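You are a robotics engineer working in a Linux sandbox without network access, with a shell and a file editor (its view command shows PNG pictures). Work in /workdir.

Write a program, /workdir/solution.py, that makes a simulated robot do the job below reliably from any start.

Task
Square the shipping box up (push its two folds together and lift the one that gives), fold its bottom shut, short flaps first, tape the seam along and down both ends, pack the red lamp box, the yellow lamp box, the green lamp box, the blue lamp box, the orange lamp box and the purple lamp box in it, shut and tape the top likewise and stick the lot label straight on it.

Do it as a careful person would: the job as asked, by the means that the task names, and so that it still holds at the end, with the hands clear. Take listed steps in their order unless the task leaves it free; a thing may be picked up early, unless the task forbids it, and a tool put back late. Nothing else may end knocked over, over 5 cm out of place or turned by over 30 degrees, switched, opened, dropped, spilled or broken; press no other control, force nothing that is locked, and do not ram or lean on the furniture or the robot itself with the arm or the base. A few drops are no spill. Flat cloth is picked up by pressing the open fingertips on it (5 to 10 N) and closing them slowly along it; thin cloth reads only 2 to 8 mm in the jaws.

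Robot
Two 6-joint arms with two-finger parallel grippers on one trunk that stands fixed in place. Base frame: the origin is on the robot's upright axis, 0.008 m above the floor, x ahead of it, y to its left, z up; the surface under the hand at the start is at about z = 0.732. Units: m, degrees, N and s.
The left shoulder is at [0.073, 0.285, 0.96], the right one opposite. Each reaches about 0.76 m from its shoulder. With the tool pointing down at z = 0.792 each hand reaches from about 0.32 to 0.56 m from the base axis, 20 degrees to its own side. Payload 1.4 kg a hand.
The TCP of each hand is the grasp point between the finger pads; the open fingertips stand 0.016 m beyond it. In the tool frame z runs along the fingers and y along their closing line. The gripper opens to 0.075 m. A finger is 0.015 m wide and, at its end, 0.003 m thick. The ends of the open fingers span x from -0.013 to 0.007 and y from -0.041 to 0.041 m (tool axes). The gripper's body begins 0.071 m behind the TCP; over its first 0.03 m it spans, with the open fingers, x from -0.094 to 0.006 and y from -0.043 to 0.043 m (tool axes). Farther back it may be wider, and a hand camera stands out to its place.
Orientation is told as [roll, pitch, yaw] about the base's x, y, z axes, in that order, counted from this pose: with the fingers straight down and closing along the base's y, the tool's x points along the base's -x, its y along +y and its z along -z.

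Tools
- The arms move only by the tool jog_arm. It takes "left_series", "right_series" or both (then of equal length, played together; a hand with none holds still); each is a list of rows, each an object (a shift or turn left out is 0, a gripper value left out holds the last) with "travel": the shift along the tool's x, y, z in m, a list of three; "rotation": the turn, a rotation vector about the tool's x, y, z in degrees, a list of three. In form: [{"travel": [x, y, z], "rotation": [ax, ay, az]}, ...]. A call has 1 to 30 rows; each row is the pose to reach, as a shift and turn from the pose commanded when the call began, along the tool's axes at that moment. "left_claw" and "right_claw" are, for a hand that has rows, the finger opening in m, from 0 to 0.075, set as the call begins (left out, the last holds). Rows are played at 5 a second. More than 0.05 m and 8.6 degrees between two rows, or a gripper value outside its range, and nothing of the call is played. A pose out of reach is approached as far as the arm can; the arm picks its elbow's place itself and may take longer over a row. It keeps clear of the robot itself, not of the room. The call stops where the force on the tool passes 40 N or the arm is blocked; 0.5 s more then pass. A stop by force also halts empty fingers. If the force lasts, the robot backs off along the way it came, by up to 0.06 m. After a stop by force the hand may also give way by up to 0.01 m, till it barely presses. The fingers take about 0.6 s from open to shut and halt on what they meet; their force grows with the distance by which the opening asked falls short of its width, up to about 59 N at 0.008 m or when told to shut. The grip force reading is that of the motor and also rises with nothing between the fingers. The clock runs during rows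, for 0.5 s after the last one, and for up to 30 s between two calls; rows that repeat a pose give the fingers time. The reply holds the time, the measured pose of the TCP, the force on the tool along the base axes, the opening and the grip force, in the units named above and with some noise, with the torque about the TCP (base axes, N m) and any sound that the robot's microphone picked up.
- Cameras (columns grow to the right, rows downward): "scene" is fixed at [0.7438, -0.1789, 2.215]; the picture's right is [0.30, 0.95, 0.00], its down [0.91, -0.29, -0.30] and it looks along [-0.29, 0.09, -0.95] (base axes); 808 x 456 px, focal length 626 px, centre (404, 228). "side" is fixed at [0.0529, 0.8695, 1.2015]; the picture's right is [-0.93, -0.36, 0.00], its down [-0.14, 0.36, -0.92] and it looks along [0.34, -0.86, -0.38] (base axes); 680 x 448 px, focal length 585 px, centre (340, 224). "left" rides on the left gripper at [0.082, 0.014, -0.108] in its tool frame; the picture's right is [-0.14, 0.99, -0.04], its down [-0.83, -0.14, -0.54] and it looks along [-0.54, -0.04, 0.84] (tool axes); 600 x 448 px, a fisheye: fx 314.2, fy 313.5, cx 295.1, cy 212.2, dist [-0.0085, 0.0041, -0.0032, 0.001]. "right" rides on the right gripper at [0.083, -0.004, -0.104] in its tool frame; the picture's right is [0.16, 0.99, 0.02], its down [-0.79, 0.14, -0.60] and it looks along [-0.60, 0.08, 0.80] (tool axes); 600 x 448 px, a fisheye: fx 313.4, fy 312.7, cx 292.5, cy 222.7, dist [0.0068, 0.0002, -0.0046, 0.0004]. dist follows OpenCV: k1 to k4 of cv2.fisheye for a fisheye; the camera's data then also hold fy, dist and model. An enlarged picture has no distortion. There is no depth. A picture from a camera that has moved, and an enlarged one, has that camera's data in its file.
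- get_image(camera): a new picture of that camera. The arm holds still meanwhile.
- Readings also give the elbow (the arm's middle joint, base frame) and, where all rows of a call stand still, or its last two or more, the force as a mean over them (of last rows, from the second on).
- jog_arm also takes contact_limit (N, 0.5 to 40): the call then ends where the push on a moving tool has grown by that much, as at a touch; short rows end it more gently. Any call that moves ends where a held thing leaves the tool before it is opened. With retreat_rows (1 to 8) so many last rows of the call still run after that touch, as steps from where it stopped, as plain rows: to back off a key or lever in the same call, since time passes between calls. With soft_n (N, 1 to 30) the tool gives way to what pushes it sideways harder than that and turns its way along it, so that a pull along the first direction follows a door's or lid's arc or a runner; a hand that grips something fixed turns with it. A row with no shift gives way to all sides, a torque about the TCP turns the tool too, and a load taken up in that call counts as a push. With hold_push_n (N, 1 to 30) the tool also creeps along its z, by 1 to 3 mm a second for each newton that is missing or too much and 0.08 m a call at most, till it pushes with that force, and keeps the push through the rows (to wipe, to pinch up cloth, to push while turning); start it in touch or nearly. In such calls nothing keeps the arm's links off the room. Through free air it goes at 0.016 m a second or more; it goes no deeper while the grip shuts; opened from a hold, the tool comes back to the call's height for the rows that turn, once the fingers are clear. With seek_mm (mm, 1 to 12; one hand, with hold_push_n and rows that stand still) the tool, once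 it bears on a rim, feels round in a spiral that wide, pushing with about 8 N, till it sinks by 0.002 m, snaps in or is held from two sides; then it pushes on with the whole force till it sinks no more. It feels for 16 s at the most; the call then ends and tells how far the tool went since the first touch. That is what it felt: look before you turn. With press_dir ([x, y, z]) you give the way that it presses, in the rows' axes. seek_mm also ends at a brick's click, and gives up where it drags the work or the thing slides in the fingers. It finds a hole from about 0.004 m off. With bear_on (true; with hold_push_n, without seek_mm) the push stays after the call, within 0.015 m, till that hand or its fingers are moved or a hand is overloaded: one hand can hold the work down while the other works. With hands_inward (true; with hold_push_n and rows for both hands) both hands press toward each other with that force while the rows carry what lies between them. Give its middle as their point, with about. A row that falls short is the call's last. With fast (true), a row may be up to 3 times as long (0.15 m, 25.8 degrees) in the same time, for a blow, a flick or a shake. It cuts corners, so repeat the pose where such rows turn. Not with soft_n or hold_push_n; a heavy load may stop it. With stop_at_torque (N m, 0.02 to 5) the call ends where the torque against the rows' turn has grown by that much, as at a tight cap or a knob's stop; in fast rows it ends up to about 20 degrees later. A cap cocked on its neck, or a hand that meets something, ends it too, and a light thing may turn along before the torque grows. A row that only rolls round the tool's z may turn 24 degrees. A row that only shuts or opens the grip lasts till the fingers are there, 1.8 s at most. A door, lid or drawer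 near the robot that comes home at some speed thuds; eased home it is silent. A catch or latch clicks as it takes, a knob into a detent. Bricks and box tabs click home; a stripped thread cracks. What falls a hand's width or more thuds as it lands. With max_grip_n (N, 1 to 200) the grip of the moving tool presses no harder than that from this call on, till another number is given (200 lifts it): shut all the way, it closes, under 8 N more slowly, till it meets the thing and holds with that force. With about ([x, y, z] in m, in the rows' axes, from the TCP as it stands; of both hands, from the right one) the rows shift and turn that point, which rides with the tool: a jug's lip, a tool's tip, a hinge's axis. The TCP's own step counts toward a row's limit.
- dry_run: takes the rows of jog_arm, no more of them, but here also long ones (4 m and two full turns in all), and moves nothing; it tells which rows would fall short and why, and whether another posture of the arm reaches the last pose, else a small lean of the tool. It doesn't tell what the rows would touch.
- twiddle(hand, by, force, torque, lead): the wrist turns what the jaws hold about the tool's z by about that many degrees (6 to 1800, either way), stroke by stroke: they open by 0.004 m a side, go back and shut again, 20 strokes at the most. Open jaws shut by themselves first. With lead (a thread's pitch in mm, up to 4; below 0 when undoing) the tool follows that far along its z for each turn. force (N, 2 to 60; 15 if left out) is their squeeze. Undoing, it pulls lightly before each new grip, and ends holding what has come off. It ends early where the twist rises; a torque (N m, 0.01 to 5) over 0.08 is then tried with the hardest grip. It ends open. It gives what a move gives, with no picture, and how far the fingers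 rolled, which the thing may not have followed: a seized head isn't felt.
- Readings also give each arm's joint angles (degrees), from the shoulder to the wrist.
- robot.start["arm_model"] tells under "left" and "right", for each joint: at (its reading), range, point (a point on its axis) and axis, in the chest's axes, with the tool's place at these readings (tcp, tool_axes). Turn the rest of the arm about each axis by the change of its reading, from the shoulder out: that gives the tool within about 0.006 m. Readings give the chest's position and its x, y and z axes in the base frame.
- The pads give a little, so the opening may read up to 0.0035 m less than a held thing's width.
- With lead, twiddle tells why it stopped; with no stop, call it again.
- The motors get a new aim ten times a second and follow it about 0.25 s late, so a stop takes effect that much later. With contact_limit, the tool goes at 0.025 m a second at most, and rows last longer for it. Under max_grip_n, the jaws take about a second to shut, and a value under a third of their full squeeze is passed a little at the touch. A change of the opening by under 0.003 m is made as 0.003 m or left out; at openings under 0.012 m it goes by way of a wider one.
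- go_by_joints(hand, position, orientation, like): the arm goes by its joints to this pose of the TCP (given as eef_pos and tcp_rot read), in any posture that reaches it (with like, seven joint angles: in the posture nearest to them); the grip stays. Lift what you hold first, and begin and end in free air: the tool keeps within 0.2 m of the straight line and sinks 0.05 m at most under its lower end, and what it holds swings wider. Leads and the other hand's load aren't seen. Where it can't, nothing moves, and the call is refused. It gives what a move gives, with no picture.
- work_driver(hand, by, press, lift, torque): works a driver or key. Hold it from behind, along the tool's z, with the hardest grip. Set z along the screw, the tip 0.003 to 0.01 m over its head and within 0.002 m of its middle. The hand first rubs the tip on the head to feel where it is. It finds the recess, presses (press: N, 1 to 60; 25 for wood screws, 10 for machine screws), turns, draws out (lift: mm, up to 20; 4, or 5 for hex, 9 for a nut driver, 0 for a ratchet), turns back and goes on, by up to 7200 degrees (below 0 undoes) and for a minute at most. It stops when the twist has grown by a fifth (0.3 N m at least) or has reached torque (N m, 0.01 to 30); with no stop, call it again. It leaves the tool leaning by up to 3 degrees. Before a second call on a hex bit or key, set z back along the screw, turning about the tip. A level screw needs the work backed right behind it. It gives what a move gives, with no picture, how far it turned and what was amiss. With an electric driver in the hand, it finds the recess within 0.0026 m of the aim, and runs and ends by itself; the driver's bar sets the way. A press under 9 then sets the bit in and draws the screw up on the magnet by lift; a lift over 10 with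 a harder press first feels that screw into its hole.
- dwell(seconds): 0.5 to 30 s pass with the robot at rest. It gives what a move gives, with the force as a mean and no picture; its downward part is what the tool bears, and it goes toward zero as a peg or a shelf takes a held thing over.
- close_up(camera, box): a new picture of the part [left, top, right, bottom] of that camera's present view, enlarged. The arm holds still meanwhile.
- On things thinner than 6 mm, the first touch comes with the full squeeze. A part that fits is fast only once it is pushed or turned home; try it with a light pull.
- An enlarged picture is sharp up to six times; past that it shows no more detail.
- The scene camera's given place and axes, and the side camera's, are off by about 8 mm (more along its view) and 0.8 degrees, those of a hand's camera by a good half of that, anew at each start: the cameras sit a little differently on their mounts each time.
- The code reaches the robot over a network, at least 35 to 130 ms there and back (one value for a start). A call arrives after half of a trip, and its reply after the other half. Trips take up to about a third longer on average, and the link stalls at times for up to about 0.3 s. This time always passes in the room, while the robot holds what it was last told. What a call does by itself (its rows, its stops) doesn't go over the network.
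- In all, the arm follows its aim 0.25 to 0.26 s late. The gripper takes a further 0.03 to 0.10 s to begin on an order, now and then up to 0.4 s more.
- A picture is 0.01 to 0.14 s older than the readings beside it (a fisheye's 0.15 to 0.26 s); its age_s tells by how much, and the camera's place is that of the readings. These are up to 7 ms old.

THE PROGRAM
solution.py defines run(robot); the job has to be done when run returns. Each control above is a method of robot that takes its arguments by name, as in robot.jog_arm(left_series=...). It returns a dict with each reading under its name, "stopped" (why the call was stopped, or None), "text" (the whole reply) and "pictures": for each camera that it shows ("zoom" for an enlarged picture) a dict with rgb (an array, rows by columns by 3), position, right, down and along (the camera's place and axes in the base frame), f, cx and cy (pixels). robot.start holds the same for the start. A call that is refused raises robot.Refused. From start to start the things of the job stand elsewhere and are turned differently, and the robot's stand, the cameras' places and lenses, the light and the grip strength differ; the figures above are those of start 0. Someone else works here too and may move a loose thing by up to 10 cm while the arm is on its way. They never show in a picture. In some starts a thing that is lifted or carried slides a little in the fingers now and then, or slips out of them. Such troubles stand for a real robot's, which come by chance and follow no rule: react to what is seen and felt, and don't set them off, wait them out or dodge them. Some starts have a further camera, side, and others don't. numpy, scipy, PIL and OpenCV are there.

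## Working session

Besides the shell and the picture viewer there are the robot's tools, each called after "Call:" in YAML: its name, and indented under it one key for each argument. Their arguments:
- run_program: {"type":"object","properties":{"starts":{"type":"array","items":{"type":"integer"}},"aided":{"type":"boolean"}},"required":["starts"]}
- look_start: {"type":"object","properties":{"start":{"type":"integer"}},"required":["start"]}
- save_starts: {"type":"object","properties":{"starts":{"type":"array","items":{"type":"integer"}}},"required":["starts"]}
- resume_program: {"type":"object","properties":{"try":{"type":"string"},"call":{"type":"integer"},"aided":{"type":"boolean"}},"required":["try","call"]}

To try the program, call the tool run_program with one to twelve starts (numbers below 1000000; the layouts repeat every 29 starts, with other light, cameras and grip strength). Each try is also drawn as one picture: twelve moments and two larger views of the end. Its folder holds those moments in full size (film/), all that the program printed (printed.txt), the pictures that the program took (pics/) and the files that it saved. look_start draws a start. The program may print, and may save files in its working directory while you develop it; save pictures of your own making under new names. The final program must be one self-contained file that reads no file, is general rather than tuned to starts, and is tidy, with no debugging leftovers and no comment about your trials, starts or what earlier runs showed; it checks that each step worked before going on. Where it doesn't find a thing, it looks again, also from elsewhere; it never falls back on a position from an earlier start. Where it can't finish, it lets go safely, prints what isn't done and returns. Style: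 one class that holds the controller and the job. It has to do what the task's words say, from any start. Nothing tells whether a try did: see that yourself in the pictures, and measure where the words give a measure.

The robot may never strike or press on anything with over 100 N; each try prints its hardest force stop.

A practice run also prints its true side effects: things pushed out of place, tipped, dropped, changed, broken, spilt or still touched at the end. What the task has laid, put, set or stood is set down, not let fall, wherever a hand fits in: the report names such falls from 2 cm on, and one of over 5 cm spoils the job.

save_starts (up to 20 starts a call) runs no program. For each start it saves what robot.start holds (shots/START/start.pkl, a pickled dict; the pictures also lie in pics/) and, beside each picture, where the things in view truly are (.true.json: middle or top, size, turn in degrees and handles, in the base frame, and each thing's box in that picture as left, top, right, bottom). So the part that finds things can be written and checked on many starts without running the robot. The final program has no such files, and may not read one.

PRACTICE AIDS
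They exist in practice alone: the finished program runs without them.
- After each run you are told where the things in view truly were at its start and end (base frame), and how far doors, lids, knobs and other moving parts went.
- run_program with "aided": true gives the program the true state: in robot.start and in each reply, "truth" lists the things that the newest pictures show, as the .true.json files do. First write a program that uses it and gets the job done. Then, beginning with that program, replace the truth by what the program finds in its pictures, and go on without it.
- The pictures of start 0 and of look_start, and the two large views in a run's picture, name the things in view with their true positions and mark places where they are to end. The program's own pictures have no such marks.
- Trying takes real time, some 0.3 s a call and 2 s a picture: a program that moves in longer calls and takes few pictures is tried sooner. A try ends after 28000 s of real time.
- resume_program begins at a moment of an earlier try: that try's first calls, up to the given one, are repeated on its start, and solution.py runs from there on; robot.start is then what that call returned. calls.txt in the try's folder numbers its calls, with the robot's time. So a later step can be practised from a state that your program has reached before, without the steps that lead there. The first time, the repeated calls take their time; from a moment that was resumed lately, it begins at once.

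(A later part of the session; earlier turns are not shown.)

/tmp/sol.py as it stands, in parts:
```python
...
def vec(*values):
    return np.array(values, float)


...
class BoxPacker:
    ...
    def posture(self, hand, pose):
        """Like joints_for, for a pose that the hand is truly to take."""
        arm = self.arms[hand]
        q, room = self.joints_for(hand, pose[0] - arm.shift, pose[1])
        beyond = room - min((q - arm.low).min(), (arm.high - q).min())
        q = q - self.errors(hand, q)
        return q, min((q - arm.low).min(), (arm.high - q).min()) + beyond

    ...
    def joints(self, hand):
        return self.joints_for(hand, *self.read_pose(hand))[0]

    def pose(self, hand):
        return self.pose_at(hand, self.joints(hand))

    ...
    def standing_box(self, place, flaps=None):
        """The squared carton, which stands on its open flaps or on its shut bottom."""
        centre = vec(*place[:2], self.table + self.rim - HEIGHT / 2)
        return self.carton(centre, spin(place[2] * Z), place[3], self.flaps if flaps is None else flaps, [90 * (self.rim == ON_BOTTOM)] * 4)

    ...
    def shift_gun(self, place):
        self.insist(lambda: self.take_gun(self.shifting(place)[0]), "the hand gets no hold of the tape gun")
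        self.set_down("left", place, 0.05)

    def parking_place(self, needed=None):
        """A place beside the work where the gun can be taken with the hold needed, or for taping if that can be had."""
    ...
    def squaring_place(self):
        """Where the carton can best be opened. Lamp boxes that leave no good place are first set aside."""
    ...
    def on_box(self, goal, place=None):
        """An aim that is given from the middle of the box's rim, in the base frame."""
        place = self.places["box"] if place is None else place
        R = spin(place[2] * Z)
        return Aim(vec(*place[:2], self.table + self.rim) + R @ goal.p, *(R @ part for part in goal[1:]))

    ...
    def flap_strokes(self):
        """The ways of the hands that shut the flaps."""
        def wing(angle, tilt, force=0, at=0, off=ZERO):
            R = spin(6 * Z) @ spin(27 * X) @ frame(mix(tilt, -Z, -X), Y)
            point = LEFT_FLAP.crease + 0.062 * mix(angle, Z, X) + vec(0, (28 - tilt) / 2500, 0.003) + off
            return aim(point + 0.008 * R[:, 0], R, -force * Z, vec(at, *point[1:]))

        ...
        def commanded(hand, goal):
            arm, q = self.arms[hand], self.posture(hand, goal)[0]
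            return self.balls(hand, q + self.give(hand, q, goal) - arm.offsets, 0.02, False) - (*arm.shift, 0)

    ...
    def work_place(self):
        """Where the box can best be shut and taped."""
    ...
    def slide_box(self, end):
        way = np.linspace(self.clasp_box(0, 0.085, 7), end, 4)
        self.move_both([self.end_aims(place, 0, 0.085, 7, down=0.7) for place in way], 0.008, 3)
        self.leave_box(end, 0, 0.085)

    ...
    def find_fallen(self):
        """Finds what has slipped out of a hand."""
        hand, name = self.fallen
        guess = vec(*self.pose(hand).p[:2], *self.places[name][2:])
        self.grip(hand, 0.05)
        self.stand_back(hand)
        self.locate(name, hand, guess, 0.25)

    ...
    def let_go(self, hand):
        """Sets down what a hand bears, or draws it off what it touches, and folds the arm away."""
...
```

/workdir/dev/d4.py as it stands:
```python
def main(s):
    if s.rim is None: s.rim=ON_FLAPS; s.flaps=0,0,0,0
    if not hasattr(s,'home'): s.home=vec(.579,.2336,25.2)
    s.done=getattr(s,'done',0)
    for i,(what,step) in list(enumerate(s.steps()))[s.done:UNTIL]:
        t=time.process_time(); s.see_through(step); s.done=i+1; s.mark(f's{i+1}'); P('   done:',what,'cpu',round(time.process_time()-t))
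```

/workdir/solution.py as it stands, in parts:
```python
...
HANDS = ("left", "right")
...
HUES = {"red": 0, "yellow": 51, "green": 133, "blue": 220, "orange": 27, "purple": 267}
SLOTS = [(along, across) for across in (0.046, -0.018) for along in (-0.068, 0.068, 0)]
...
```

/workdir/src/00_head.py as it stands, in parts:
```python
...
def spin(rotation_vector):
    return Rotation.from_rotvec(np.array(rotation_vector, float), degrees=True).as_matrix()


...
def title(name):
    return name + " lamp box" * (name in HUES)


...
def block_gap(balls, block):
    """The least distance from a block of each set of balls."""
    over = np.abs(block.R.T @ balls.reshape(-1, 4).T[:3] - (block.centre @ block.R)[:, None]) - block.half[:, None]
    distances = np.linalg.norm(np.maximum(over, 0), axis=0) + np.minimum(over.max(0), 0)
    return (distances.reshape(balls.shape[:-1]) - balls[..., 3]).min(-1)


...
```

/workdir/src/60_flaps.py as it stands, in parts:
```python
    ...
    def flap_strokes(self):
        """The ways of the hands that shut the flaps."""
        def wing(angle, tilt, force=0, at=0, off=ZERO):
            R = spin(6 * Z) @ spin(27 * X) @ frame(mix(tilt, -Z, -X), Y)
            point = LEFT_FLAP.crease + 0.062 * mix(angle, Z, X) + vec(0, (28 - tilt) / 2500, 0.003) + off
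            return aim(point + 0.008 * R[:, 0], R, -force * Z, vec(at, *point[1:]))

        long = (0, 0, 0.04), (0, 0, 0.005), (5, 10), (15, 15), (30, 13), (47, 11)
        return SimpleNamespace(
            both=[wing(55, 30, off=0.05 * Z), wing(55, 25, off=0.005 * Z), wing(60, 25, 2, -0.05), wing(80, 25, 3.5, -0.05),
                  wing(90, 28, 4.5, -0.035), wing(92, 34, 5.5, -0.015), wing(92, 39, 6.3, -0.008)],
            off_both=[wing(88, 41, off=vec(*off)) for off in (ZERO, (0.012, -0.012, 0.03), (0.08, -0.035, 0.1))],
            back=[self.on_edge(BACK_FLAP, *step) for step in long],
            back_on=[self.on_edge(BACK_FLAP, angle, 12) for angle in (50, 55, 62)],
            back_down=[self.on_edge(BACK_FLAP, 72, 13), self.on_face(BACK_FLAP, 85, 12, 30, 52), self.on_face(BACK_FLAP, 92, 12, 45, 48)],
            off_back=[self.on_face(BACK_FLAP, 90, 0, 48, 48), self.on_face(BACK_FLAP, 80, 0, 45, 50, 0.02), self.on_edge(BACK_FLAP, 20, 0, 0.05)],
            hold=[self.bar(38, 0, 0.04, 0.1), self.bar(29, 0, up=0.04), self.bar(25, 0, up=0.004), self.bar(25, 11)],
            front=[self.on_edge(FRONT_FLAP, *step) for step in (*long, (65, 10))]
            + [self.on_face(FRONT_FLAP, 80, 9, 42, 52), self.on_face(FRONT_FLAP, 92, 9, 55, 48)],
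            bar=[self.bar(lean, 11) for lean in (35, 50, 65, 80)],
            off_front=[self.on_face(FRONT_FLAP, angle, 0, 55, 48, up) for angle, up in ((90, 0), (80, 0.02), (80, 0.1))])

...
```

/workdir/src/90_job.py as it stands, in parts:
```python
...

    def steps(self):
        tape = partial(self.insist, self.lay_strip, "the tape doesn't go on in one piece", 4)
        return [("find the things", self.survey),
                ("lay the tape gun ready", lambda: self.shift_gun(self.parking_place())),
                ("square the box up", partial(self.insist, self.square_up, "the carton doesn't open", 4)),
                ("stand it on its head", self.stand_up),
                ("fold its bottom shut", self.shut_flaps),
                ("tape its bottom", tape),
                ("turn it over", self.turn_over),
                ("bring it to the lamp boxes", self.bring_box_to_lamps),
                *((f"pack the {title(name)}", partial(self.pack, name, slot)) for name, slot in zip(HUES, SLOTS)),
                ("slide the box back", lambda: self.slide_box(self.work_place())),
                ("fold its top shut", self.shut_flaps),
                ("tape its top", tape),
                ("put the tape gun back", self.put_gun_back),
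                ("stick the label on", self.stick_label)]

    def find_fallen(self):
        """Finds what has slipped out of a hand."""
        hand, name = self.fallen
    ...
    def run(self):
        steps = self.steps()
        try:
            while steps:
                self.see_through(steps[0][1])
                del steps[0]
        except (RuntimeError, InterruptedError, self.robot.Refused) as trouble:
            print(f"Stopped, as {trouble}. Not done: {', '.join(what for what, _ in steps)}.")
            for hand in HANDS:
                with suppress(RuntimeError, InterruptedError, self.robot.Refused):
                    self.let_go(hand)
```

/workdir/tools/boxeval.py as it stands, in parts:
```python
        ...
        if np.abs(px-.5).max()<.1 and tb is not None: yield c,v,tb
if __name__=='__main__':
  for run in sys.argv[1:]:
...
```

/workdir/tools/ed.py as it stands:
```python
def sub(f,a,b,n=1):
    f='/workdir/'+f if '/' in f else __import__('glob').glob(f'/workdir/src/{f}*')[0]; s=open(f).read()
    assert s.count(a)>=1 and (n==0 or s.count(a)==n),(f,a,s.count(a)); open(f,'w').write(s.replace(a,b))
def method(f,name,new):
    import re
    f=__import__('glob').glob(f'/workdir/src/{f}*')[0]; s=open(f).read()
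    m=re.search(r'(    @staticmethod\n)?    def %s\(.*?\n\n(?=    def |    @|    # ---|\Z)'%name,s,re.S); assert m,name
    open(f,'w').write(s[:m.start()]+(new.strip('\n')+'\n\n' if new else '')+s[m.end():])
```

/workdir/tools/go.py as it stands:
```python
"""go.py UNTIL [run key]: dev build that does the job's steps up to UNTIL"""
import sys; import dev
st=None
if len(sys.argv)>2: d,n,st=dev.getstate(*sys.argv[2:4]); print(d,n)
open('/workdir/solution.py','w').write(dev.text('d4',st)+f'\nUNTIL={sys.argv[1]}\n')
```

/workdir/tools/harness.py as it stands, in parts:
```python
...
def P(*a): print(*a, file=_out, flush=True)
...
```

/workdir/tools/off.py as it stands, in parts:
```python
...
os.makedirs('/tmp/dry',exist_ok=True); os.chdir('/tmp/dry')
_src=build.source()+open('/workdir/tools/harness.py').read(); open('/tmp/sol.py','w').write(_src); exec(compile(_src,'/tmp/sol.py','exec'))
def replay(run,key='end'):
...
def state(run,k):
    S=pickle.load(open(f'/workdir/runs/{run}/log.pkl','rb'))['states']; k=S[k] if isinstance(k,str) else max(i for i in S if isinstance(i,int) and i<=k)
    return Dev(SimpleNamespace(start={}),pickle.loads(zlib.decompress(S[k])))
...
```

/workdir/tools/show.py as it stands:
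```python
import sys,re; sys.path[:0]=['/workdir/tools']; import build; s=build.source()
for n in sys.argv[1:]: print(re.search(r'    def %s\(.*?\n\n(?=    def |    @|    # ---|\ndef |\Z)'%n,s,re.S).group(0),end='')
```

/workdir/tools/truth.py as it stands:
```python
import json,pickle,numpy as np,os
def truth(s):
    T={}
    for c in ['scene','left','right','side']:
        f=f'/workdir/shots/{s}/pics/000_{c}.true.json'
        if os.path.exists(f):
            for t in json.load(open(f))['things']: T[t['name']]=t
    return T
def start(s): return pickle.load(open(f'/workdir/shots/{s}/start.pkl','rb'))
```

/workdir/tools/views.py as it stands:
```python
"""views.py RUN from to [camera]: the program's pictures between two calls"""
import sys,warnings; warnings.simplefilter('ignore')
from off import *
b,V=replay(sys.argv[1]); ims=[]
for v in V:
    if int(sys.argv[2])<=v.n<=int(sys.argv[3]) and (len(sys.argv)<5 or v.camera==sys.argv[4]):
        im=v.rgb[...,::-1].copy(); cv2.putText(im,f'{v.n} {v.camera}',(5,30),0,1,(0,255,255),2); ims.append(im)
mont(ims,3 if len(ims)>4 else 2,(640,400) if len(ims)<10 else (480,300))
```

```bash
cd /workdir; grep -n -A40 '== .* s4' runs/143_start228/out.txt | cut -c1-200 | head -60; cd tools; ../py views.py 143_start228 154 172
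```

```text
28:== [144] t=303.0 s4
29-   done: stand it on its head cpu 17
30-   box [  0.422   0.076 -70.88   88.182  -0.733   1.529   0.541   0.924] 0.99
31-   box [  0.419   0.082 -71.006  91.357   0.032  55.842  -0.004   0.782] 1.05
32-   miss left [ 2. -3. -1.]
33-  [148] (0, 56, 0, 0) T: [0.35, 0.055, 0.875] -71.0 90 in [0.422, 0.08, 0.925] th [91.4, 88.6] bb=0 fb=0 ft=2 lb=0 rb=112
34-   box [  0.419   0.083 -71.102  90.699  -0.155  55.886  -0.056   1.168] 0.99
35-   box [  0.42    0.078 -70.961  87.513  -0.221  55.896   0.701  55.874] 0.99
36-   miss right [-5. -3.  3.]
37-  [154] (0, 56, 0, 56) T: [0.349, 0.056, 0.875] -71.0 90 in [0.422, 0.081, 0.925] th [87.4, 92.6] bb=0 fb=0 lb=111 lt=0 rb=57
38-[155] reach -8.2 right [46. 62. 17. 78. 80. 36.]
39-   box [  0.422   0.073 -70.941  87.38   -0.216  55.969   0.459  55.916] 1.07
40-   box [  0.423   0.072 -70.369  87.878   0.897  89.935   0.412  89.685] 1.04
41-   miss right [-21.  -1.  45.]
42-  [159] (0, 90, 0, 90) T: [0.353, 0.049, 0.875] -70.0 90 in [0.425, 0.075, 0.925] th [87.9, 92.1] bb=0 fb=0 lb=56 lt=0 rb=70
43-   AGAIN: the short flaps don't stay down
44-   box [  0.422   0.056 -71.199  87.322  -0.219  55.953  -0.09   55.909] 1.06
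45-   box [  0.422   0.056 -71.091  87.238  -0.416  55.978  -0.212  55.889] 1.01
46-   box [  0.422   0.057 -71.069  87.528   1.17   89.809  -0.128  89.74 ] 1.05
47-   miss right [-24.  -1.  46.]
48-  [166] (0, 90, 0, 90) T: [0.352, 0.035, 0.875] -71.0 90 in [0.424, 0.06, 0.925] th [87.7, 92.3] bb=0 fb=1 lb=56 lt=0 rb=69
49-   AGAIN: the short flaps don't stay down
50-   box [  0.421   0.036 -73.602  87.319  -1.415  55.943  -0.107  55.883] 1.09
51-   box [  0.421   0.036 -73.616  87.387  -1.492  55.974  -0.042  55.865] 1.03
52-   box [  0.42    0.03  -73.58   87.173  -1.068  89.935   0.6    89.74 ] 1.01
53-   miss right [-1. -0.  2.]
54-  [173] (0, 90, 0, 90) T: [0.349, 0.012, 0.875] -74.0 90 in [0.422, 0.033, 0.925] th [87.4, 92.6] bb=0 fb=-1 lb=90 lt=0 rb=98
55-   box [  0.42    0.03  -73.631  87.552  -4.467  89.984  40.331  89.894] 0.99
56-   miss left [-2. -1.  2.]
57-  [176] (0, 90, 40, 90) T: [0.35, 0.012, 0.875] -74.0 90 in [0.423, 0.034, 0.925] th [87.4, 92.6] bb=44 fb=-5 lb=90 lt=0 rb=97
58-   box [  0.42    0.02  -69.088  87.601  -6.068  89.848  90.     89.933] 0.96
59-   miss left [-7.  7.  0.]
60-  [179] (0, 90, 90, 90) T: [0.346, -0.006, 0.875] -69.0 90 in [0.417, 0.021, 0.925] th [87.8, 92.2] bb=90 fb=-1 lb=89 lt=0 rb=89
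61-   nudge 0.012 -0.14 0.3
62-[180] reach (travel) -19.1 right [  6.  52.  14. 103.  45.  20.]
63-   box [  0.412   0.026 -72.642  87.141  -1.901  89.763  90.     89.956] 1.02
64-  [182] nudged T: [0.341, 0.007, 0.875] -73.0 90 in [0.414, 0.03, 0.925] th [87.4, 87.4] bb=90 fb=-1 lb=89 rb=89
65-   nudge 0 0.03 0.03
66-[183] reach (travel) -62.4 right [  7.  43.  14. 110.  46.  22.]
67-   box [  0.412   0.026 -72.773  87.344  -2.271  89.684  90.     90.   ] 0.98
68-[187] reach (travel) -13.8 left [ 16.  17.  49. 100.  25. -10.]
```

View /workdir/view/a.png

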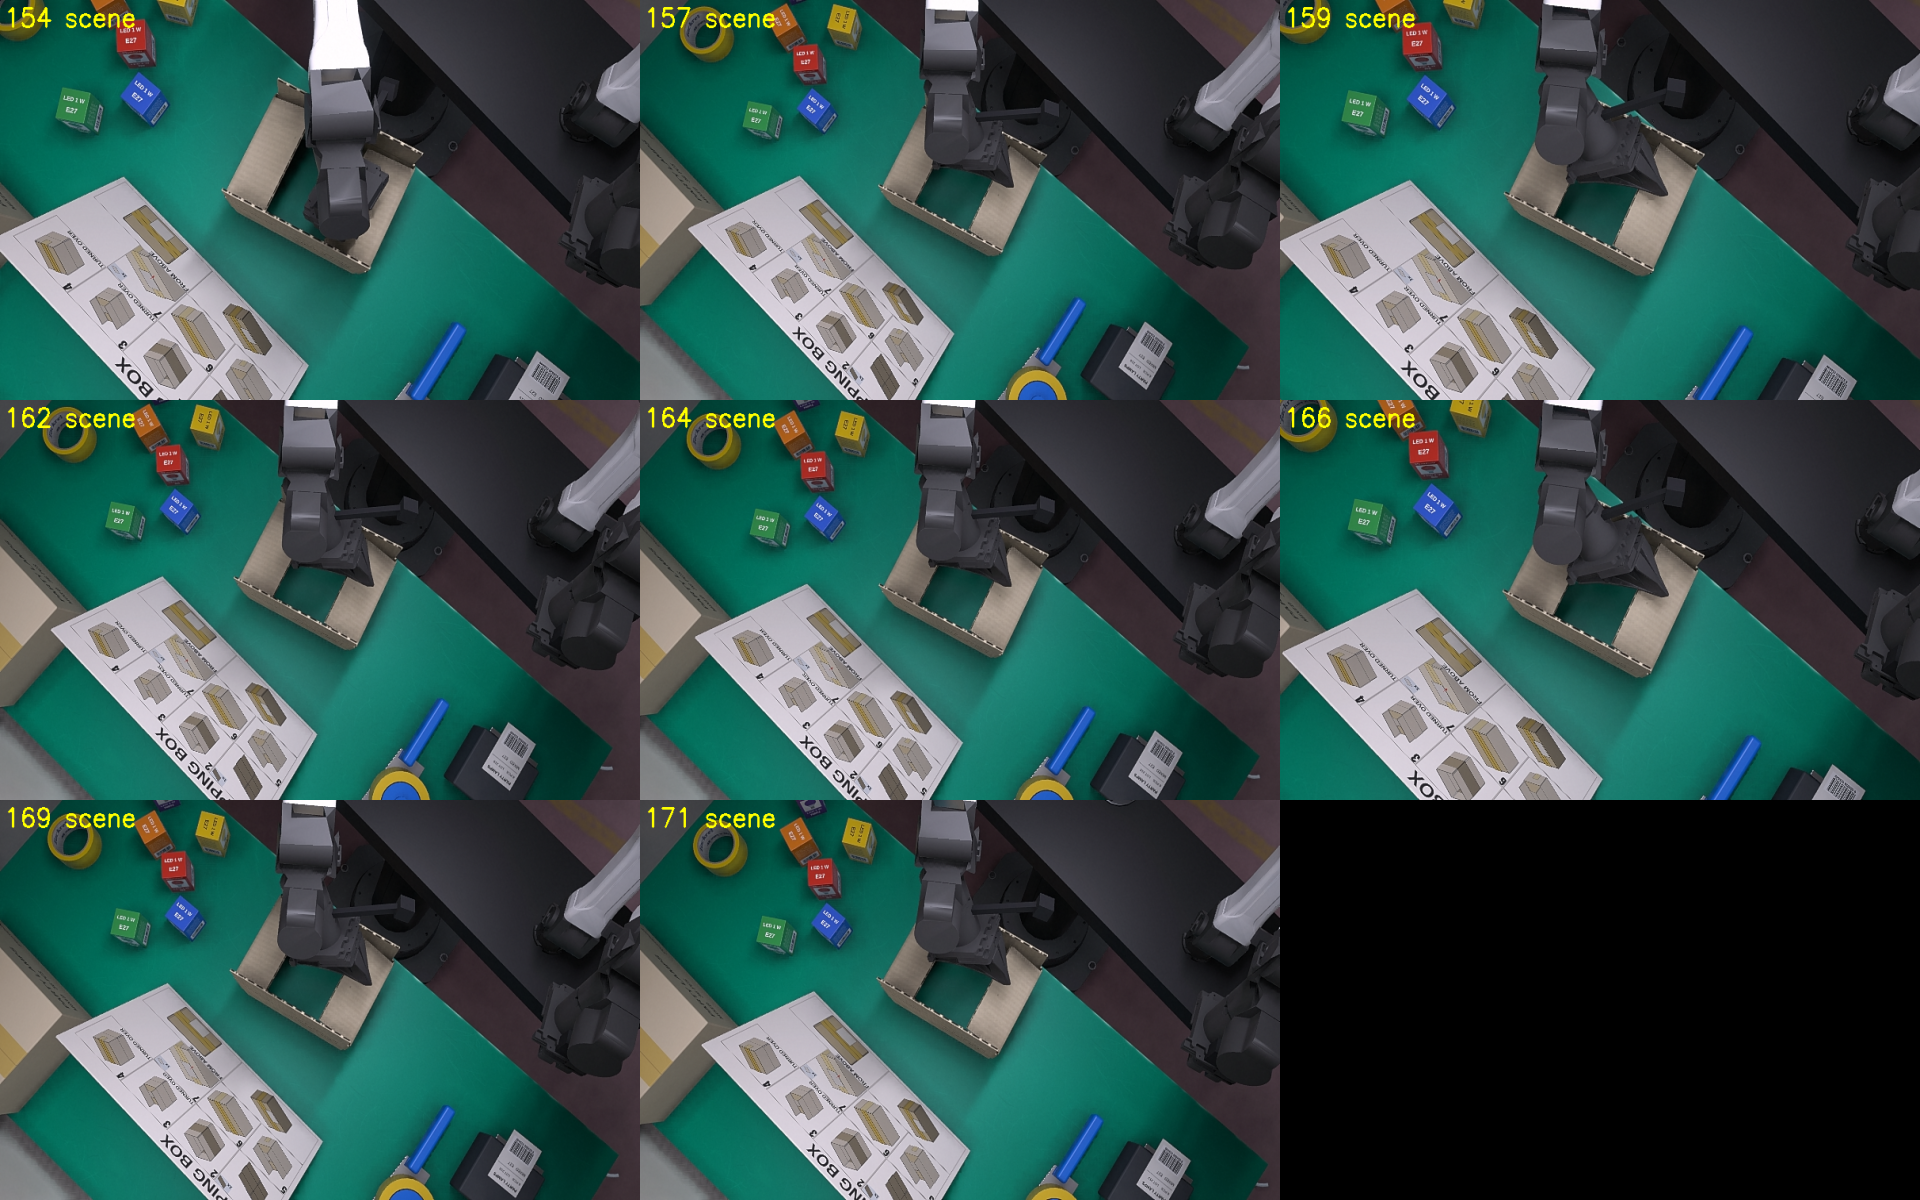

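```bash
cd /workdir; sed -n 1,200p tools/off.py | grep -n -A12 'def gaps\|def state'; ./py tools/show.py balls standing_box; cat > /tmp/e7.py <<'EOF'
import sys; sys.path[:0]=['/workdir/tools']
from off import *
for c in (158,165,172):
    b=state('143_start228',c); m=sys.modules['sol']
    q=b.joints('right'); print(c,q.round(), b.arms['right'].commanded.round())
    balls=b.balls('right',q,0); pl=b.places['box']; R=m.spin(pl[2]*m.Z)
    b.flaps=(0,56,0,56)
    for i,bl in enumerate(b.standing_box(pl)):
        g=m.block_gap(balls[:,None],bl); k=g.argmin()
        print(' block',i,'gap',round(g[k]*1000),'ball',k,len(balls),((balls[k,:3]-m.vec(*pl[:2],b.table+b.rim))@R*1000).round(),round(balls[k,3]*1000))
EOF
./py /tmp/e7.py
```

```text
92:def state(run,k):
93-    S=pickle.load(open(f'/workdir/runs/{run}/log.pkl','rb'))['states']; k=S[k] if isinstance(k,str) else max(i for i in S if isinstance(i,int) and i<=k)
94-    return Dev(SimpleNamespace(start={}),pickle.loads(zlib.decompress(S[k])))
95:def gaps(b,h,q,claw=None):
96-    B=b.balls(h,q,claw)[...,2:,:]; g={n:round(1000*min(block_gap(B,x).min() for x in bl)) for n,bl in b.obstacles.items()}; g['clutter']=round(1000*b.gap(B,list(b.obstacles)).min())
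97-    return {k:v for k,v in g.items() if v<25}
    def balls(self, hand, q, claw=None, loaded=True):
        """Balls that fill an arm, its hand and what that holds (one posture or many)."""
        arm = self.arms[hand]
        half = (arm.claw if claw is None else claw) / 2
        parts = [rod((-0.044, 0, -0.186), (-0.044, 0, -0.116), 0.031), [(0.088, 0, -0.129, 0.022)],
                 rod((-0.02, 0, -0.141), (0.07, 0, -0.131), 0.008)]
        parts += [rod((x, -0.033, -0.096), (x, 0.033, -0.096), 0.011) for x in (-0.004, -0.044, -0.084)]
        for side in (-1, 1):
            outline = vec((0.003, half + 0.02, -0.082), (0.003, half + 0.0015, -0.002),
                          (-0.006, half + 0.0015, -0.002), (-0.048, half + 0.008, -0.053),
                          (-0.092, half + 0.012, -0.075), (0.003, half + 0.02, -0.082)) * (1, side, 1)
            parts += [rod(start, end, 0.0025)[1:] for start, end in zip(outline, outline[1:])]
        parts = np.vstack(parts + ([arm.load.balls] if arm.load and loaded else []))
        points, axes, p, R = self.chain(hand, q + arm.offsets)
        shoulder, elbow, forearm, wrist = (points[..., i, :] for i in range(1, 5))
        crook = elbow + 0.074 * mix(43, unit(forearm - elbow), np.cross(unit(forearm - elbow), axes[..., 1, :]))
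        motor = wrist + 0.068 * np.cross(unit(wrist - forearm), axes[..., 1, :])
        links = np.concatenate([[shoulder - 0.05 * Z], np.linspace(shoulder, elbow, 7), np.linspace(crook, forearm, 7),
                                np.linspace(wrist, motor, 3)])
        centres = np.concatenate([np.moveaxis(links, 0, -2), p[..., None, :] + parts[:, :3] @ np.swapaxes(R, -1, -2)], -2)
        radii = np.r_[[0.045] * 8, 0.064, [0.039] * 6, [0.028] * 3, parts[:, 3]]
        return np.concatenate([centres + arm.shift, np.broadcast_to(radii, centres.shape[:-1])[..., None]], -1)

    def standing_box(self, place, flaps=None):
        """The squared carton, which stands on its open flaps or on its shut bottom."""
        centre = vec(*place[:2], self.table + self.rim - HEIGHT / 2)
        return self.carton(centre, spin(place[2] * Z), place[3], self.flaps if flaps is None else flaps, [90 * (self.rim == ON_BOTTOM)] * 4)
Traceback (most recent call last):
  File "/tmp/e7.py", line 4, in <module>
    b=state('143_start228',c); m=sys.modules['sol']
                                 ~~~~~~~~~~~^^^^^^^
KeyError: 'sol'
```

```bash
cd /workdir; sed -i "s/; m=sys.modules\['sol'\]//; s/m\.//g" /tmp/e7.py; cat /tmp/e7.py | head -3; ./py /tmp/e7.py; ./py tools/show.py carton
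```

```text
import sys; sys.path[:0]=['/workdir/tools']
from off import *
for c in (158,165,172):
158 [ 38.  30.  90.  19.  52. 107.] [ 37.  34.  94.  25.  58. 103.]
 block 0 gap 49 ball 46 107 [ 52. -31.  41.] 11
 block 1 gap 8 ball 32 107 [ -2. -63.  90.] 11
 block 2 gap 147 ball 46 107 [ 52. -31.  41.] 11
 block 3 gap 61 ball 46 107 [ 52. -31.  41.] 11
 block 4 gap -8 ball 46 107 [ 52. -31.  41.] 11
 block 5 gap 148 ball 46 107 [ 52. -31.  41.] 11
 block 6 gap 71 ball 98 107 [39. 18. 46.] 2
 block 7 gap 38 ball 52 107 [48. 26. 75.] 11
 block 8 gap 162 ball 71 107 [41. -3. 34.] 2
 block 9 gap 62 ball 60 107 [-72.  -7.  48.] 2
 block 10 gap 7 ball 62 107 [-50.  -8.  49.] 2
 block 11 gap 157 ball 60 107 [-72.  -7.  48.] 2
165 [ 37.  28.  93.  19.  51. 106.] [ 35.  32.  97.  24.  57. 102.]
 block 0 gap 50 ball 46 107 [ 49. -30.  41.] 11
 block 1 gap 9 ball 32 107 [ -5. -63.  90.] 11
 block 2 gap 148 ball 46 107 [ 49. -30.  41.] 11
 block 3 gap 64 ball 46 107 [ 49. -30.  41.] 11
 block 4 gap -9 ball 46 107 [ 49. -30.  41.] 11
 block 5 gap 149 ball 46 107 [ 49. -30.  41.] 11
 block 6 gap 71 ball 98 107 [36. 19. 46.] 2
 block 7 gap 37 ball 52 107 [45. 27. 75.] 11
 block 8 gap 162 ball 71 107 [38. -2. 34.] 2
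 block 9 gap 61 ball 60 107 [-75.  -6.  48.] 2
 block 10 gap 7 ball 62 107 [-53.  -7.  49.] 2
 block 11 gap 157 ball 60 107 [-75.  -6.  48.] 2
172 [ 33.  27. 100.  19.  55. 103.] [ 33.  29. 102.  22.  57. 102.]
 block 0 gap 32 ball 46 107 [ 71. -34.  11.] 11
 block 1 gap 2 ball 32 107 [ 11. -62.  56.] 11
 block 2 gap 118 ball 46 107 [ 71. -34.  11.] 11
 block 3 gap 29 ball 46 107 [ 71. -34.  11.] 11
 block 4 gap -12 ball 49 107 [68. -5. 26.] 11
 block 5 gap 113 ball 46 107 [ 71. -34.  11.] 11
 block 6 gap 54 ball 52 107 [66. 25. 41.] 11
 block 7 gap 39 ball 52 107 [66. 25. 41.] 11
 block 8 gap 135 ball 98 107 [60. 15. 13.] 2
 block 9 gap 51 ball 86 107 [-59.  -6.  10.] 2
 block 10 gap 7 ball 84 107 [-44.  -9.  29.] 2
 block 11 gap 123 ball 60 107 [-52.  -6.   4.] 2
    def carton(centre, R, corner=90, upper=(0, 0, 0, 0), lower=(0, 0, 0, 0)):
        """The carton's panels. R holds u, a and the tube's axis; flaps count front, right, back, left."""
        u, a, axis = R.T
        slant = mix(corner, u, a)
        blocks = []
        for side, along, over in zip(range(4), (u, slant, -u, -slant), (-slant, u, slant, -u)):
            length, apart = (WIDTH, LENGTH) if side % 2 else (LENGTH, WIDTH)
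            height = HEIGHT - 2 * BOARD * (side % 2)
            outward = np.cross(along, axis)
            middle = centre + apart / 2 * over + BOARD / 2 * outward
            blocks.append(Block(middle, frame(axis, outward), vec(length, BOARD, height) / 2))
            for end, angle in ((axis, upper[side]), (-axis, lower[side])):
                flap = mix(angle, end, -outward)
                blocks.append(Block(middle + height / 2 * end + FLAP / 2 * flap, frame(flap, np.cross(flap, along)),
                                    vec(length - 0.006, BOARD, FLAP) / 2))
        return blocks
```

```bash
cd /workdir; cat > /tmp/e8.py <<'EOF'
import sys; sys.path[:0]=['/workdir/tools']
from off import *
b=state('143_start228',157); pl=b.places['box']; R=spin(pl[2]*Z); b.flaps=(0,90,0,90); bl=b.standing_box(pl)
for g in b.flap_strokes().both:
    q=b.posture('right',b.on_box(g))[0]; balls=b.balls('right',q,0); o=vec(*pl[:2],b.table+b.rim)
    out=[]
    for i in (1,7):
        d=block_gap(balls[:,None],bl[i]); k=d.argmin(); out+=[i,round(d[k]*1000),k,((balls[k,:3]-o)@R*1000).round()]
    print((g.p*1000).round(),*out,'b32',((balls[32,:3]-o)@R*1000).round(),'b39',((balls[39,:3]-o)@R*1000).round(),'cam',((balls[22,:3]-o)@R*1000).round())
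EOF
./py /tmp/e8.py; grep -h -B1 '(0, 90, 0, 90) T' runs/1[34]*/out.txt | grep -o 'miss right.*\|f[bt]=[-0-9]*' | tr '\n' ' ' | sed 's/miss right/\n/g' | awk '{print}' | sed 's/  */ /g' | tail -90 | paste - - - - 
```

```text
[-68.  -3.  88.] 1 42 46 [ 57. -38. 113.] 7 72 98 [ 48.  12. 115.] b32 [-10. -64. 149.] b39 [ 24. -51. 131.] cam [-72. -76. 231.]
[-68.  -1.  43.] 1 17 39 [ 18. -52.  92.] 7 55 52 [ 47.  18. 108.] b32 [-17. -64. 107.] b39 [ 18. -52.  92.] cam [-86. -74. 184.]
[-65.  -1.  33.] 1 13 39 [ 21. -52.  82.] 7 51 52 [50. 18. 98.] b32 [-15. -64.  98.] b39 [ 21. -52.  82.] cam [-83. -74. 174.]
[-58.  -1.  13.] 1 1 32 [ -7. -63.  77.] 7 46 52 [57. 18. 78.] b32 [ -7. -63.  77.] b39 [ 28. -52.  62.] cam [-76. -73. 154.]
[-57.  -2.   2.] 1 1 32 [ -2. -63.  65.] 7 44 52 [60. 20. 62.] b32 [ -2. -63.  65.] b39 [ 32. -51.  48.] cam [-66. -74. 144.]
[-56.  -5.   1.] 1 1 32 [  7. -62.  58.] 7 41 52 [64. 23. 49.] b32 [  7. -62.  58.] b39 [ 39. -49.  38.] cam [-50. -76. 143.]
[-56.  -7.   1.] 1 2 32 [ 13. -62.  54.] 7 38 52 [67. 26. 40.] b32 [ 13. -62.  54.] b39 [ 43. -47.  31.] cam [-36. -76. 143.]
 [-9. -8. 2.] ft=0 	 [-0. -3. -4.] fb=0 	 [-9. -9. 2.] ft=0 	 [-1. -0. 0.] fb=-1 
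 [-1. -1. 0.] fb=-1 	 [-7. -5. 2.] ft=0 	 [-2. -2. 0.] fb=-1 	 [-7. -5. 2.] ft=0 
 [-1. -1. -3.] fb=-1 	 [-7. -6. 2.] ft=0 	 [-1. -1. 0.] fb=0 	 [-6. -4. 1.] ft=0 
 [-2. -2. 0.] fb=0 	 [-8. -6. 2.] ft=0 	 [-1. 0. 0.] fb=-1 	 [-1. -3. 1.] fb=-1 
 [-8. -6. 2.] ft=0 	 [-3. -2. -0.] fb=0 	 [-9. -8. 3.] ft=0 	 [-1. -3. -0.] fb=0 
 [-8. -6. 1.] ft=0 	 [-1. 0. -0.] fb=-1 	 [-6. -5. 1.] ft=0 	 [-1. -2. -0.] fb=-1 
 [-10. -8. 1.] ft=0 	 [-1. 0. 0.] fb=-1 	 [-7. -6. 3.] ft=0 	 [-1. 0. 1.] fb=-1 
 [-6. -4. 2.] ft=0 	 [ 0. -2. -2.] fb=0 	 [-9. -7. 4.] ft=0 	 [-1. -2. -1.] fb=0 
 [-8. -5. 3.] ft=0 	 [-2. -2. 0.] fb=-1 	 [-7. -5. 2.] ft=0 	 [-0. -0. -1.] fb=0 
 [-7. -4. 4.] ft=0 	 [-1. -1. 1.] fb=-1 	 [-7. -7. 3.] ft=0 	 [ 1. -2. -2.] fb=0 
 [-7. -6. 2.] ft=0 	 [-1. -3. -2.] fb=0 	 [-7. -6. 1.] ft=0 	 [-1. -4. -2.] fb=-1 
 [-4. -5. 0.] ft=0 	 [-1. -1. -0.] fb=0 	 [-6. -5. 3.] ft=0 	 [-1. 0. 0.] fb=-1 
 [-2. -0. 1.] fb=-1 	 [-6. -4. 2.] ft=0 	 [ 0. -1. -1.] fb=0 	 [-8. -5. 2.] ft=0 
 [-1. -1. 1.] fb=-1 	 [-9. -7. 1.] ft=0 	 [ 0. -0. -0.] fb=-1 	 [-7. -3. 1.] ft=0 
 [ 0. -3. -5.] fb=0 	 [-1. -1. 0.] fb=-1 	 [-10. -8. 1.] ft=0 	 [ 0. -3. -2.] fb=0 
 [-9. -8. 2.] ft=0 	 [-0. -1. -0.] fb=0 	 [-6. -4. 2.] ft=0 	 [-1. -1. 0.] fb=-1 
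 [-6. -5. 2.] ft=0 	 [-1. -0. -1.] fb=0 	 [-8. -7. 2.] ft=0 	 [-1. -1. 0.] fb=-1 
 [-7. -6. 2.] ft=0 	 [-0. -0. -1.] fb=-1 	 [-7. -5. 3.] ft=0 	 [-2. -0. 1.] fb=-1 
 [-7. -5. 3.] ft=0 	 [-1. -1. -0.] fb=0 	 [-1. -0. -0.] fb=-1 	 [-6. -5. 1.] ft=0 
 [-2. -3. -1.] fb=0 	 [-1. -2. -3.] ft=0 	 [-1. -2. -1.] fb=0 	 [-7. -6. 1.] ft=0 
 [-1. -1. -1.] fb=0 	 [-8. -7. 2.] ft=0 	 [-0. -0. 0.] fb=-1 	 [-8. -7. 2.] ft=0 
 [-21. -1. 45.] fb=0 	 [-24. -1. 46.] fb=1 	 [-1. -0. 2.] fb=-1 	 [-6. -5. 3.] ft=0 
 [-1. -1. -1.] fb=-1 	 [-6. -5. 0.] ft=0 		
```

```bash
cd /workdir; cat > /tmp/p2.py <<'EOF'
import sys; sys.path.insert(0,'/workdir/tools')
from ed import *
sub('60','''        long = (0, 0, 0.04), (0, 0, 0.005), (5, 10), (15, 15), (30, 13), (47, 11)
''','''        long, clear = ((0, 0, 0.04), (0, 0, 0.005), (5, 10), (15, 15), (30, 13), (47, 11)), 0.009 * Y
''')
sub('60','''            both=[wing(55, 30, off=0.05 * Z), wing(55, 25, off=0.005 * Z), wing(60, 25, 2, -0.05), wing(80, 25, 3.5, -0.05),
                  wing(90, 28, 4.5, -0.035), wing(92, 34, 5.5, -0.015), wing(92, 39, 6.3, -0.008)],
''','''            both=[wing(55, 30, off=clear + 0.05 * Z), wing(55, 25, off=clear + 0.005 * Z), wing(60, 25, 2, -0.05, clear),
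                  wing(80, 25, 3.5, -0.05, clear), wing(90, 28, 4.5, -0.035, clear / 2), wing(92, 34, 5.5, -0.015), wing(92, 39, 6.3, -0.008)],
''')
method('90','steps','''
    def steps(self):
        """What is to be done, how, and which hands may let go in order to begin it anew."""
        tape = partial(self.insist, self.lay_strip, "the tape doesn't go on in one piece")
        return [("find the things", self.survey, HANDS),
                ("lay the tape gun ready", lambda: self.shift_gun(self.parking_place()), HANDS),
                ("square the box up", partial(self.insist, self.square_up, "the carton doesn't open"), HANDS),
                ("stand it on its head", self.stand_up, ()),
                ("fold its bottom shut", self.shut_flaps, ()),
                ("tape its bottom", tape, ["left"]),
                ("turn it over", self.turn_over, ()),
                ("bring it to the lamp boxes", self.bring_box_to_lamps, HANDS),
                *((f"pack the {title(name)}", partial(self.pack, name, slot), HANDS) for name, slot in zip(HUES, SLOTS)),
                ("slide the box back", lambda: self.slide_box(self.work_place()), HANDS),
                ("fold its top shut", self.shut_flaps, ()),
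                ("tape its top", tape, ["left"]),
                ("put the tape gun back", self.put_gun_back, HANDS),
                ("stick the label on", self.stick_label, ())]
''')
method('90','see_through','''
    def see_through(self, step, hands):
        """Does a step. It does it anew if a thing slips out of the fingers, and after other trouble if hands may let go."""
        for spare in (3, 2, 1, 0):
            try:
                return step()
            except InterruptedError:
                P("   FALLEN", self.fallen, self.pose(self.fallen[0]).p)
                self.find_fallen()
            except (RuntimeError, self.robot.Refused) as trouble:
                P("   ANEW", trouble)
                if not (hands and spare):
                    raise
                for hand in hands:
                    self.let_go(hand)
        raise RuntimeError("things keep slipping out of the fingers")
''')
sub('90','self.see_through(steps[0][1])','self.see_through(*steps[0][1:])')
sub('90','for what, _ in steps','for what, *_ in steps')
sub('dev/d4.py','for i,(what,step) in','for i,(what,*step) in')
sub('dev/d4.py','s.see_through(step)','s.see_through(*step)')
EOF
./py /tmp/p2.py; cat src/55_square.py
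```

```text
    # ------------------------------------------------------------------ squaring the carton up

    def fold_aims(self, place, points, tilts=(28, 15), squeeze=0, down=0, across=0):
        """Aims with the shut fingertips on the two folds, which lie at these points (along u, up)."""
        u, a = mix(place[2], X, Y), mix(place[2], Y, -X)
        tips = [vec(*place[:2], self.table) + along * u + across * a + up * Z for along, up in points]
        push = squeeze * unit(tips[1] - tips[0])
        return {hand: self.leaned(hand, aim(tip, spin(-SIDE[hand] * tilt * a) @ frame(-Z, -u), force), u, range(8, 45, 7))
                for hand, tip, tilt, force in zip(HANDS, tips, tilts, (push - down * Z, -push))}

    def opening_aims(self, place, rise, tip):
        """The right wall has risen off the table by rise degrees, and the front wall by tip.

        While the folds are sharp, the tips aim under them, so that any slipping takes them deeper.
        """
        hinge = vec(LENGTH / 2 + 0.002, np.interp(rise, (42, 75), (-0.012, 0.002)))
        points = [hinge + 0.222 * mix(tip, -X, Y)[:2], hinge + 0.15 * mix(rise, X, Y)[:2]]
        tilts = np.interp(tip, (0, 15, 55), (28, 34, 45)), np.interp(rise, (28, 56, 90), (15, 30, 46))
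        return self.fold_aims(place, points, tilts, np.interp(rise, (32, 56, 75), (8, 4.5, 3)))

    def lift_aim(self, crease, yaw, pitch, skew, depth=0.047):
        """A pinch on a long flap that points down toward its crease by pitch degrees."""
        u, inward = mix(yaw, X, Y), mix(pitch, mix(yaw, Y, -X), -Z)
        return aim(crease - (FLAP - depth) * inward, frame(mix(skew, inward, u), np.cross(u, inward)))

    def upper_crease(self, place):
        corner = place[3] if len(place) > 3 else 90
        return (vec(*place[:2], self.table + 1.5 * BOARD) + WIDTH * mix(corner, mix(place[2], X, Y), Z)
                - HEIGHT / 2 * mix(place[2], Y, -X))

    def lift_ease(self, place, pitch, skew):
        aims = [self.lift_aim(self.upper_crease(place), place[2], pitch, skew, depth) for depth in (0.047, -0.02)]
        return self.ease("left", aims, ("carton", "arm"), 0.05) - (pitch + abs(skew)) / 200

    @staticmethod
    def sliding_way(start, end):
        """Places on the flat carton's way, which first leads off from the things at its right."""
        return [start[:3], *np.linspace(start[:3] - 0.015 * mix(start[2], X, Y), end, 4)]

    def squaring_ease(self, place):
        """How well the carton can be brought to a place and opened there."""
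        gaps = [self.gap(wire(self.lying_carton(*step)[6:]), ("carton", "table"))
                for step in self.sliding_way(self.places["carton"], place)]
        free = min(1, gaps[-1] / 0.025, self.on_map(self.inland, place) / 0.02 - 3) + 100 * min(0, min(gaps) - min(gaps[0], 0.015))
        if free < 0:
            return free - 9
        steps = [self.fold_aims(place, FOLDS + vec((-0.011, 0), (0.011, 0)), down=5)]
        steps += [self.opening_aims(place, *angles) for angles in ((30, 0), (56, 34), (90, 53), (90, 0))]
        lift = max(self.lift_ease(place, pitch, skew) for pitch, skew in ((8, 14), (20, 20)))
        return free + self.ease_of_both(steps, ["carton"]) + lift - 2 * np.linalg.norm((place - SQUARING) * (1, 1, 0.003))

    def reach_folds(self, plan):
        """Sets the fingertips down beside the flat carton, after a last look.

        plan gives their hold: their tilts and their place across. This returns that hold, or None where they can't get down.
        """
        outside = FOLDS + vec((-0.011, 0.003), (0.011, 0.003))
        for _ in range(4):
            before, hold = self.places["carton"], plan()
            for hand, goal in self.fold_aims(before, outside + (0, 0.1), **hold).items():
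                self.travel(hand, goal, 0)
            place = self.locate("carton", "left")
            above, beside = (self.fold_aims(place, outside + (0, up), **hold) for up in (0.1, 0))
            if (all(np.linalg.norm(self.pose(hand).p - above[hand].p) < 0.015 for hand in HANDS) and not self.things_moved()
                    and self.ease_of_both([beside], ["carton"]) > 0):
                self.move_both([above, beside], 0.012)
                return hold
        return None

    def slide_carton(self, end):
        """Takes the flat carton between the fingertips and slides it to a place."""
        def hold_of(numbers):
            return {"tilts": numbers[:2], "across": numbers[2]}

        def score(numbers):
            steps = [self.fold_aims(place, FOLDS + vec((-0.011, 0), (0.011, 0)), **hold_of(numbers))
                     for place in self.sliding_way(self.places["carton"], end)]
            footing = min(self.on_map(self.inland, aims["left"].p) for aims in steps)
            return (self.ease_of_both(steps, ["carton"]) + min(1, footing / 0.02)
                    - np.abs(numbers - (15, 3, -0.02)) @ (0.005, 0.005, 1))

        hold = self.reach_folds(lambda: hold_of(self.choose(score, [(-10, 22), (-25, 10), (-0.115, 0.04)], 8, 6)))
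        if hold is None:
            return
        way = self.sliding_way(self.places["carton"], end)
        beside = [self.fold_aims(way[0], FOLDS + vec((-out, 0), (out, 0.003)), down=2, **hold) for out in (0.011, -0.001)]
        self.move_both(beside, 0.005)
        self.move_both([self.fold_aims(place, FOLDS + vec((0, 0), (0, 0.003)), squeeze=4, down=1.5, **hold) for place in way])
        self.move_both([self.fold_aims(end, FOLDS + vec((-0.011, up), (0.011, up)), **hold) for up in (0.004, 0.1)])
        self.note("carton", vec(*end, *self.places["carton"][3:]))

    def folds_held(self, place):
        """Whether the carton is still between the fingertips: if one slips off, the left one runs on."""
        return (self.pose("left").p[:2] - place[:2]) @ mix(place[2], X, Y)[:2] < FOLDS[0, 0] + 0.008

    def touch_right_fold(self, place, height):
        """Sets the right fingertips against the fold's edge at a height that is measured up from the table."""
        def aims(out, up, squeeze=0):
            return self.fold_aims(place, FOLDS + vec((0, 0), (out, up)), squeeze=squeeze, down=3)

        self.move_both([aims(0.01, 0.003), aims(0.01, -0.009)], 0.005)
        tip = self.pose("right")
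        wanted = min(tip.p[2] - self.table, 0.003) + height - np.abs(tip.R[2]) @ (0.0065, 0.006, 0)
        up = wanted + 0.001
        for _ in range(4):
            self.move_both([aims(0.008, up), aims(-0.001, up), aims(0, up, 5)], 0.004)
            miss = self.table + wanted - self.pose("right").p[2]
            P("fold", round(miss, 4))
            if abs(miss) < 0.0013 or not self.folds_held(place):
                break
            up += 0.8 * miss
        return self.folds_held(place)

    def crack_open(self, place, gape):
        """Lifts the right fold a little and pushes the folds together. It tells whether the carton gave."""
        def apart():
            return np.linalg.norm(self.pose("left").p - self.pose("right").p)

        self.move_both([self.fold_aims(place, FOLDS + vec((-0.011, 0), (0.011, 0.003)), down=3)], 0.005)
        for _ in range(3):
            if gape > 15:
                self.move_both([self.opening_aims(place, gape, 0)], 0.005)
            elif not self.touch_right_fold(place, next(self.fold_heights)):
                break
            if gape > 24:
                return True
            lying, flat = {hand: arm.goal for hand, arm in self.arms.items()}, apart()
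            raised = [FOLDS[0], FOLDS[0] + flat * mix(12, X, Y)[:2]]
            self.move_both([{hand: goal._replace(force=1.6 * goal.force) for hand, goal in lying.items()}])
            for squeeze in range(8, 27, 3):
                self.move_both([self.fold_aims(place, raised, squeeze=squeeze, down=3 + squeeze / 8)] * 2, 0.008, 3)
                if apart() < flat - 0.002 - 0.0007 * squeeze:
                    P(squeeze, round(flat - apart(), 4))
                    return apart() > flat - 0.003 * squeeze
            self.move_both([self.fold_aims(place, raised, squeeze=5, down=3), lying], 0.008, 3)
        return False

    def squaring_place(self):
        """Where the carton can best be opened. Lamp boxes that leave no good place are first set aside."""
        for spare in (3, 2, 1, 0):
            best = self.choose(self.squaring_ease, [(0.39, 0.53), (-0.08, 0.28), (-115, -60)], 12, 14)
            P("   squaring place", best, self.squaring_ease(best))
            if self.squaring_ease(best) > 2.62 or not spare:
                return best
            self.set_aside(min(HUES, key=lambda name: np.linalg.norm(self.places[name][:2] - SQUARING[:2])))

    def square_up(self):
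        """Opens the carton so far past square that it springs back to square. It tells whether it did."""
        best, gape = self.squaring_place(), self.places["carton"][3:].sum()
        if gape < 30 and self.squaring_ease(best) > self.squaring_ease(self.places["carton"][:3]) + 0.06:
            self.slide_carton(best)
        if self.reach_folds(dict) is None or self.squaring_ease(self.places["carton"][:3]) < 1:
            return False
        place, gape = self.places["carton"][:3], self.places["carton"][3:].sum()
        gave = self.crack_open(place, gape)
        if gave:
            self.move_both([self.opening_aims(place, max(rise, gape), tip)
                            for rise, tip in ((30, 0), (32, 15), (42, 27), (56, 34), (75, 40), (90, 45), (90, 53))])
            self.call("dwell", seconds=8)
            self.move_both([self.opening_aims(place, 90, tip) for tip in (45, 30, 20, 10, 0)])
            self.note("carton", vec(*place, 90))
        u = mix(place[2], X, Y)
        self.move_both([{hand: shifted(self.arms[hand].goal, by)
                         for hand, by in zip(HANDS, (0.03 * Z - 0.025 * u, 0.02 * Z + 0.04 * gave * u))}])
        for hand in HANDS:
            self.stand_back(hand)
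        opened = self.locate("carton", "left", vec(*place, 90), 0.16)
        P(place, opened)
        self.short("squared")
        self.note("carton", opened[:3] if opened[3] < 9 else opened)
        return opened[3] > 82

    def stand_up(self):
        """Takes the lying carton by a bottom flap and stands it on its top flaps."""
        place, target = self.places["carton"], self.work_place()
        pitch, skew = self.choose(lambda angles: self.lift_ease(place, *angles), [(5, 25), (12, 22)])
        crease, yaw = self.upper_crease(place), place[2]
        pinch = self.lift_aim(crease, yaw, pitch, skew)
        self.travel("left", shifted(pinch, -0.075 * mix(yaw, Y, -X)), 0.05)
        self.move({"left": [pinch]})
        self.grip("left", 0)
        a = mix(target[2], Y, -X)
        edge = vec(*target[:2], self.table + 0.011) - 0.06 * a
        arc = [self.lift_aim(edge + 0.241 * mix(angle + 39.5, -a, Z), target[2], 66, skew) for angle in (63, 72, 82, 92)]
        self.move({"left": [self.lift_aim(crease + 0.11 * Z, yaw, 50, skew), shifted(arc[0], 0.02 * Z)]}, 0.012)
        self.peek("carried")
        self.move({"left": arc[:1]}, 0.004)
        self.peek("set")
        self.grip("left", 0.035)
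        self.move({"left": arc[1:]}, 0.008)
        self.move({"left": [shifted(arc[-1], 0.07 * Z - 0.01 * a)]})
        del self.obstacles["carton"]
        self.note("box", target)
        self.stand_back("left")
        P(target)
        self.locate("box", "left")
```

```bash
cd /workdir; cat > /tmp/p3.py <<'EOF'
import sys,re,glob; sys.path.insert(0,'/workdir/tools')
from ed import *
for f in glob.glob('/workdir/src/*.py'):
    s=open(f).read(); open(f,'w').write(re.sub(r' *self\.peek\(.*\)\n','',s))
sub('55','''        best, gape = self.squaring_place(), self.places["carton"][3:].sum()
        if gape < 30 and''','''        best = self.squaring_place()
        if self.gape() < 30 and''')
sub('55','self.places["carton"][:3], self.places["carton"][3:].sum()','self.places["carton"][:3], self.gape()')
sub('55','''    def square_up(self):''','''    def gape(self):
        """The angle by which the lying carton stands open."""
        place = self.places["carton"]
        return place[3] if len(place) > 3 else 0

    def square_up(self):''')
EOF
./py /tmp/p3.py
cat > tools/build.py <<'EOF'
import glob,re
def source(): return ''.join(open(f).read() for f in sorted(glob.glob('/workdir/src/*.py')))
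def clean(): return re.sub(r'(?m)^ *(P|self\.short|self\.peek|self\.peek_ends)\(.*\n','',source())
def load():
    import types,sys
    m=types.ModuleType('sol'); open('/tmp/sol.py','w').write(source()); exec(compile(source(),'/tmp/sol.py','exec'),m.__dict__); sys.modules['sol']=m; return m
if __name__=='__main__': compile(clean(),'s','exec'); open('/workdir/solution.py','w').write(clean())
EOF
./py tools/build.py; wc solution.py; grep -n 'P(\|short(\|peek' solution.py; ./py -m pyflakes solution.py 2>&1 | head; cd tools; ../py go.py 19
```

```text
  2207  14339 123404 solution.py
446:                self.fall_short(rows, max(map(float, re.findall(r"short by ([\d.]+) m", reply["text"])), default=1))
448:    def fall_short(self, hands, by):
python3.13: No module named pyflakes
```

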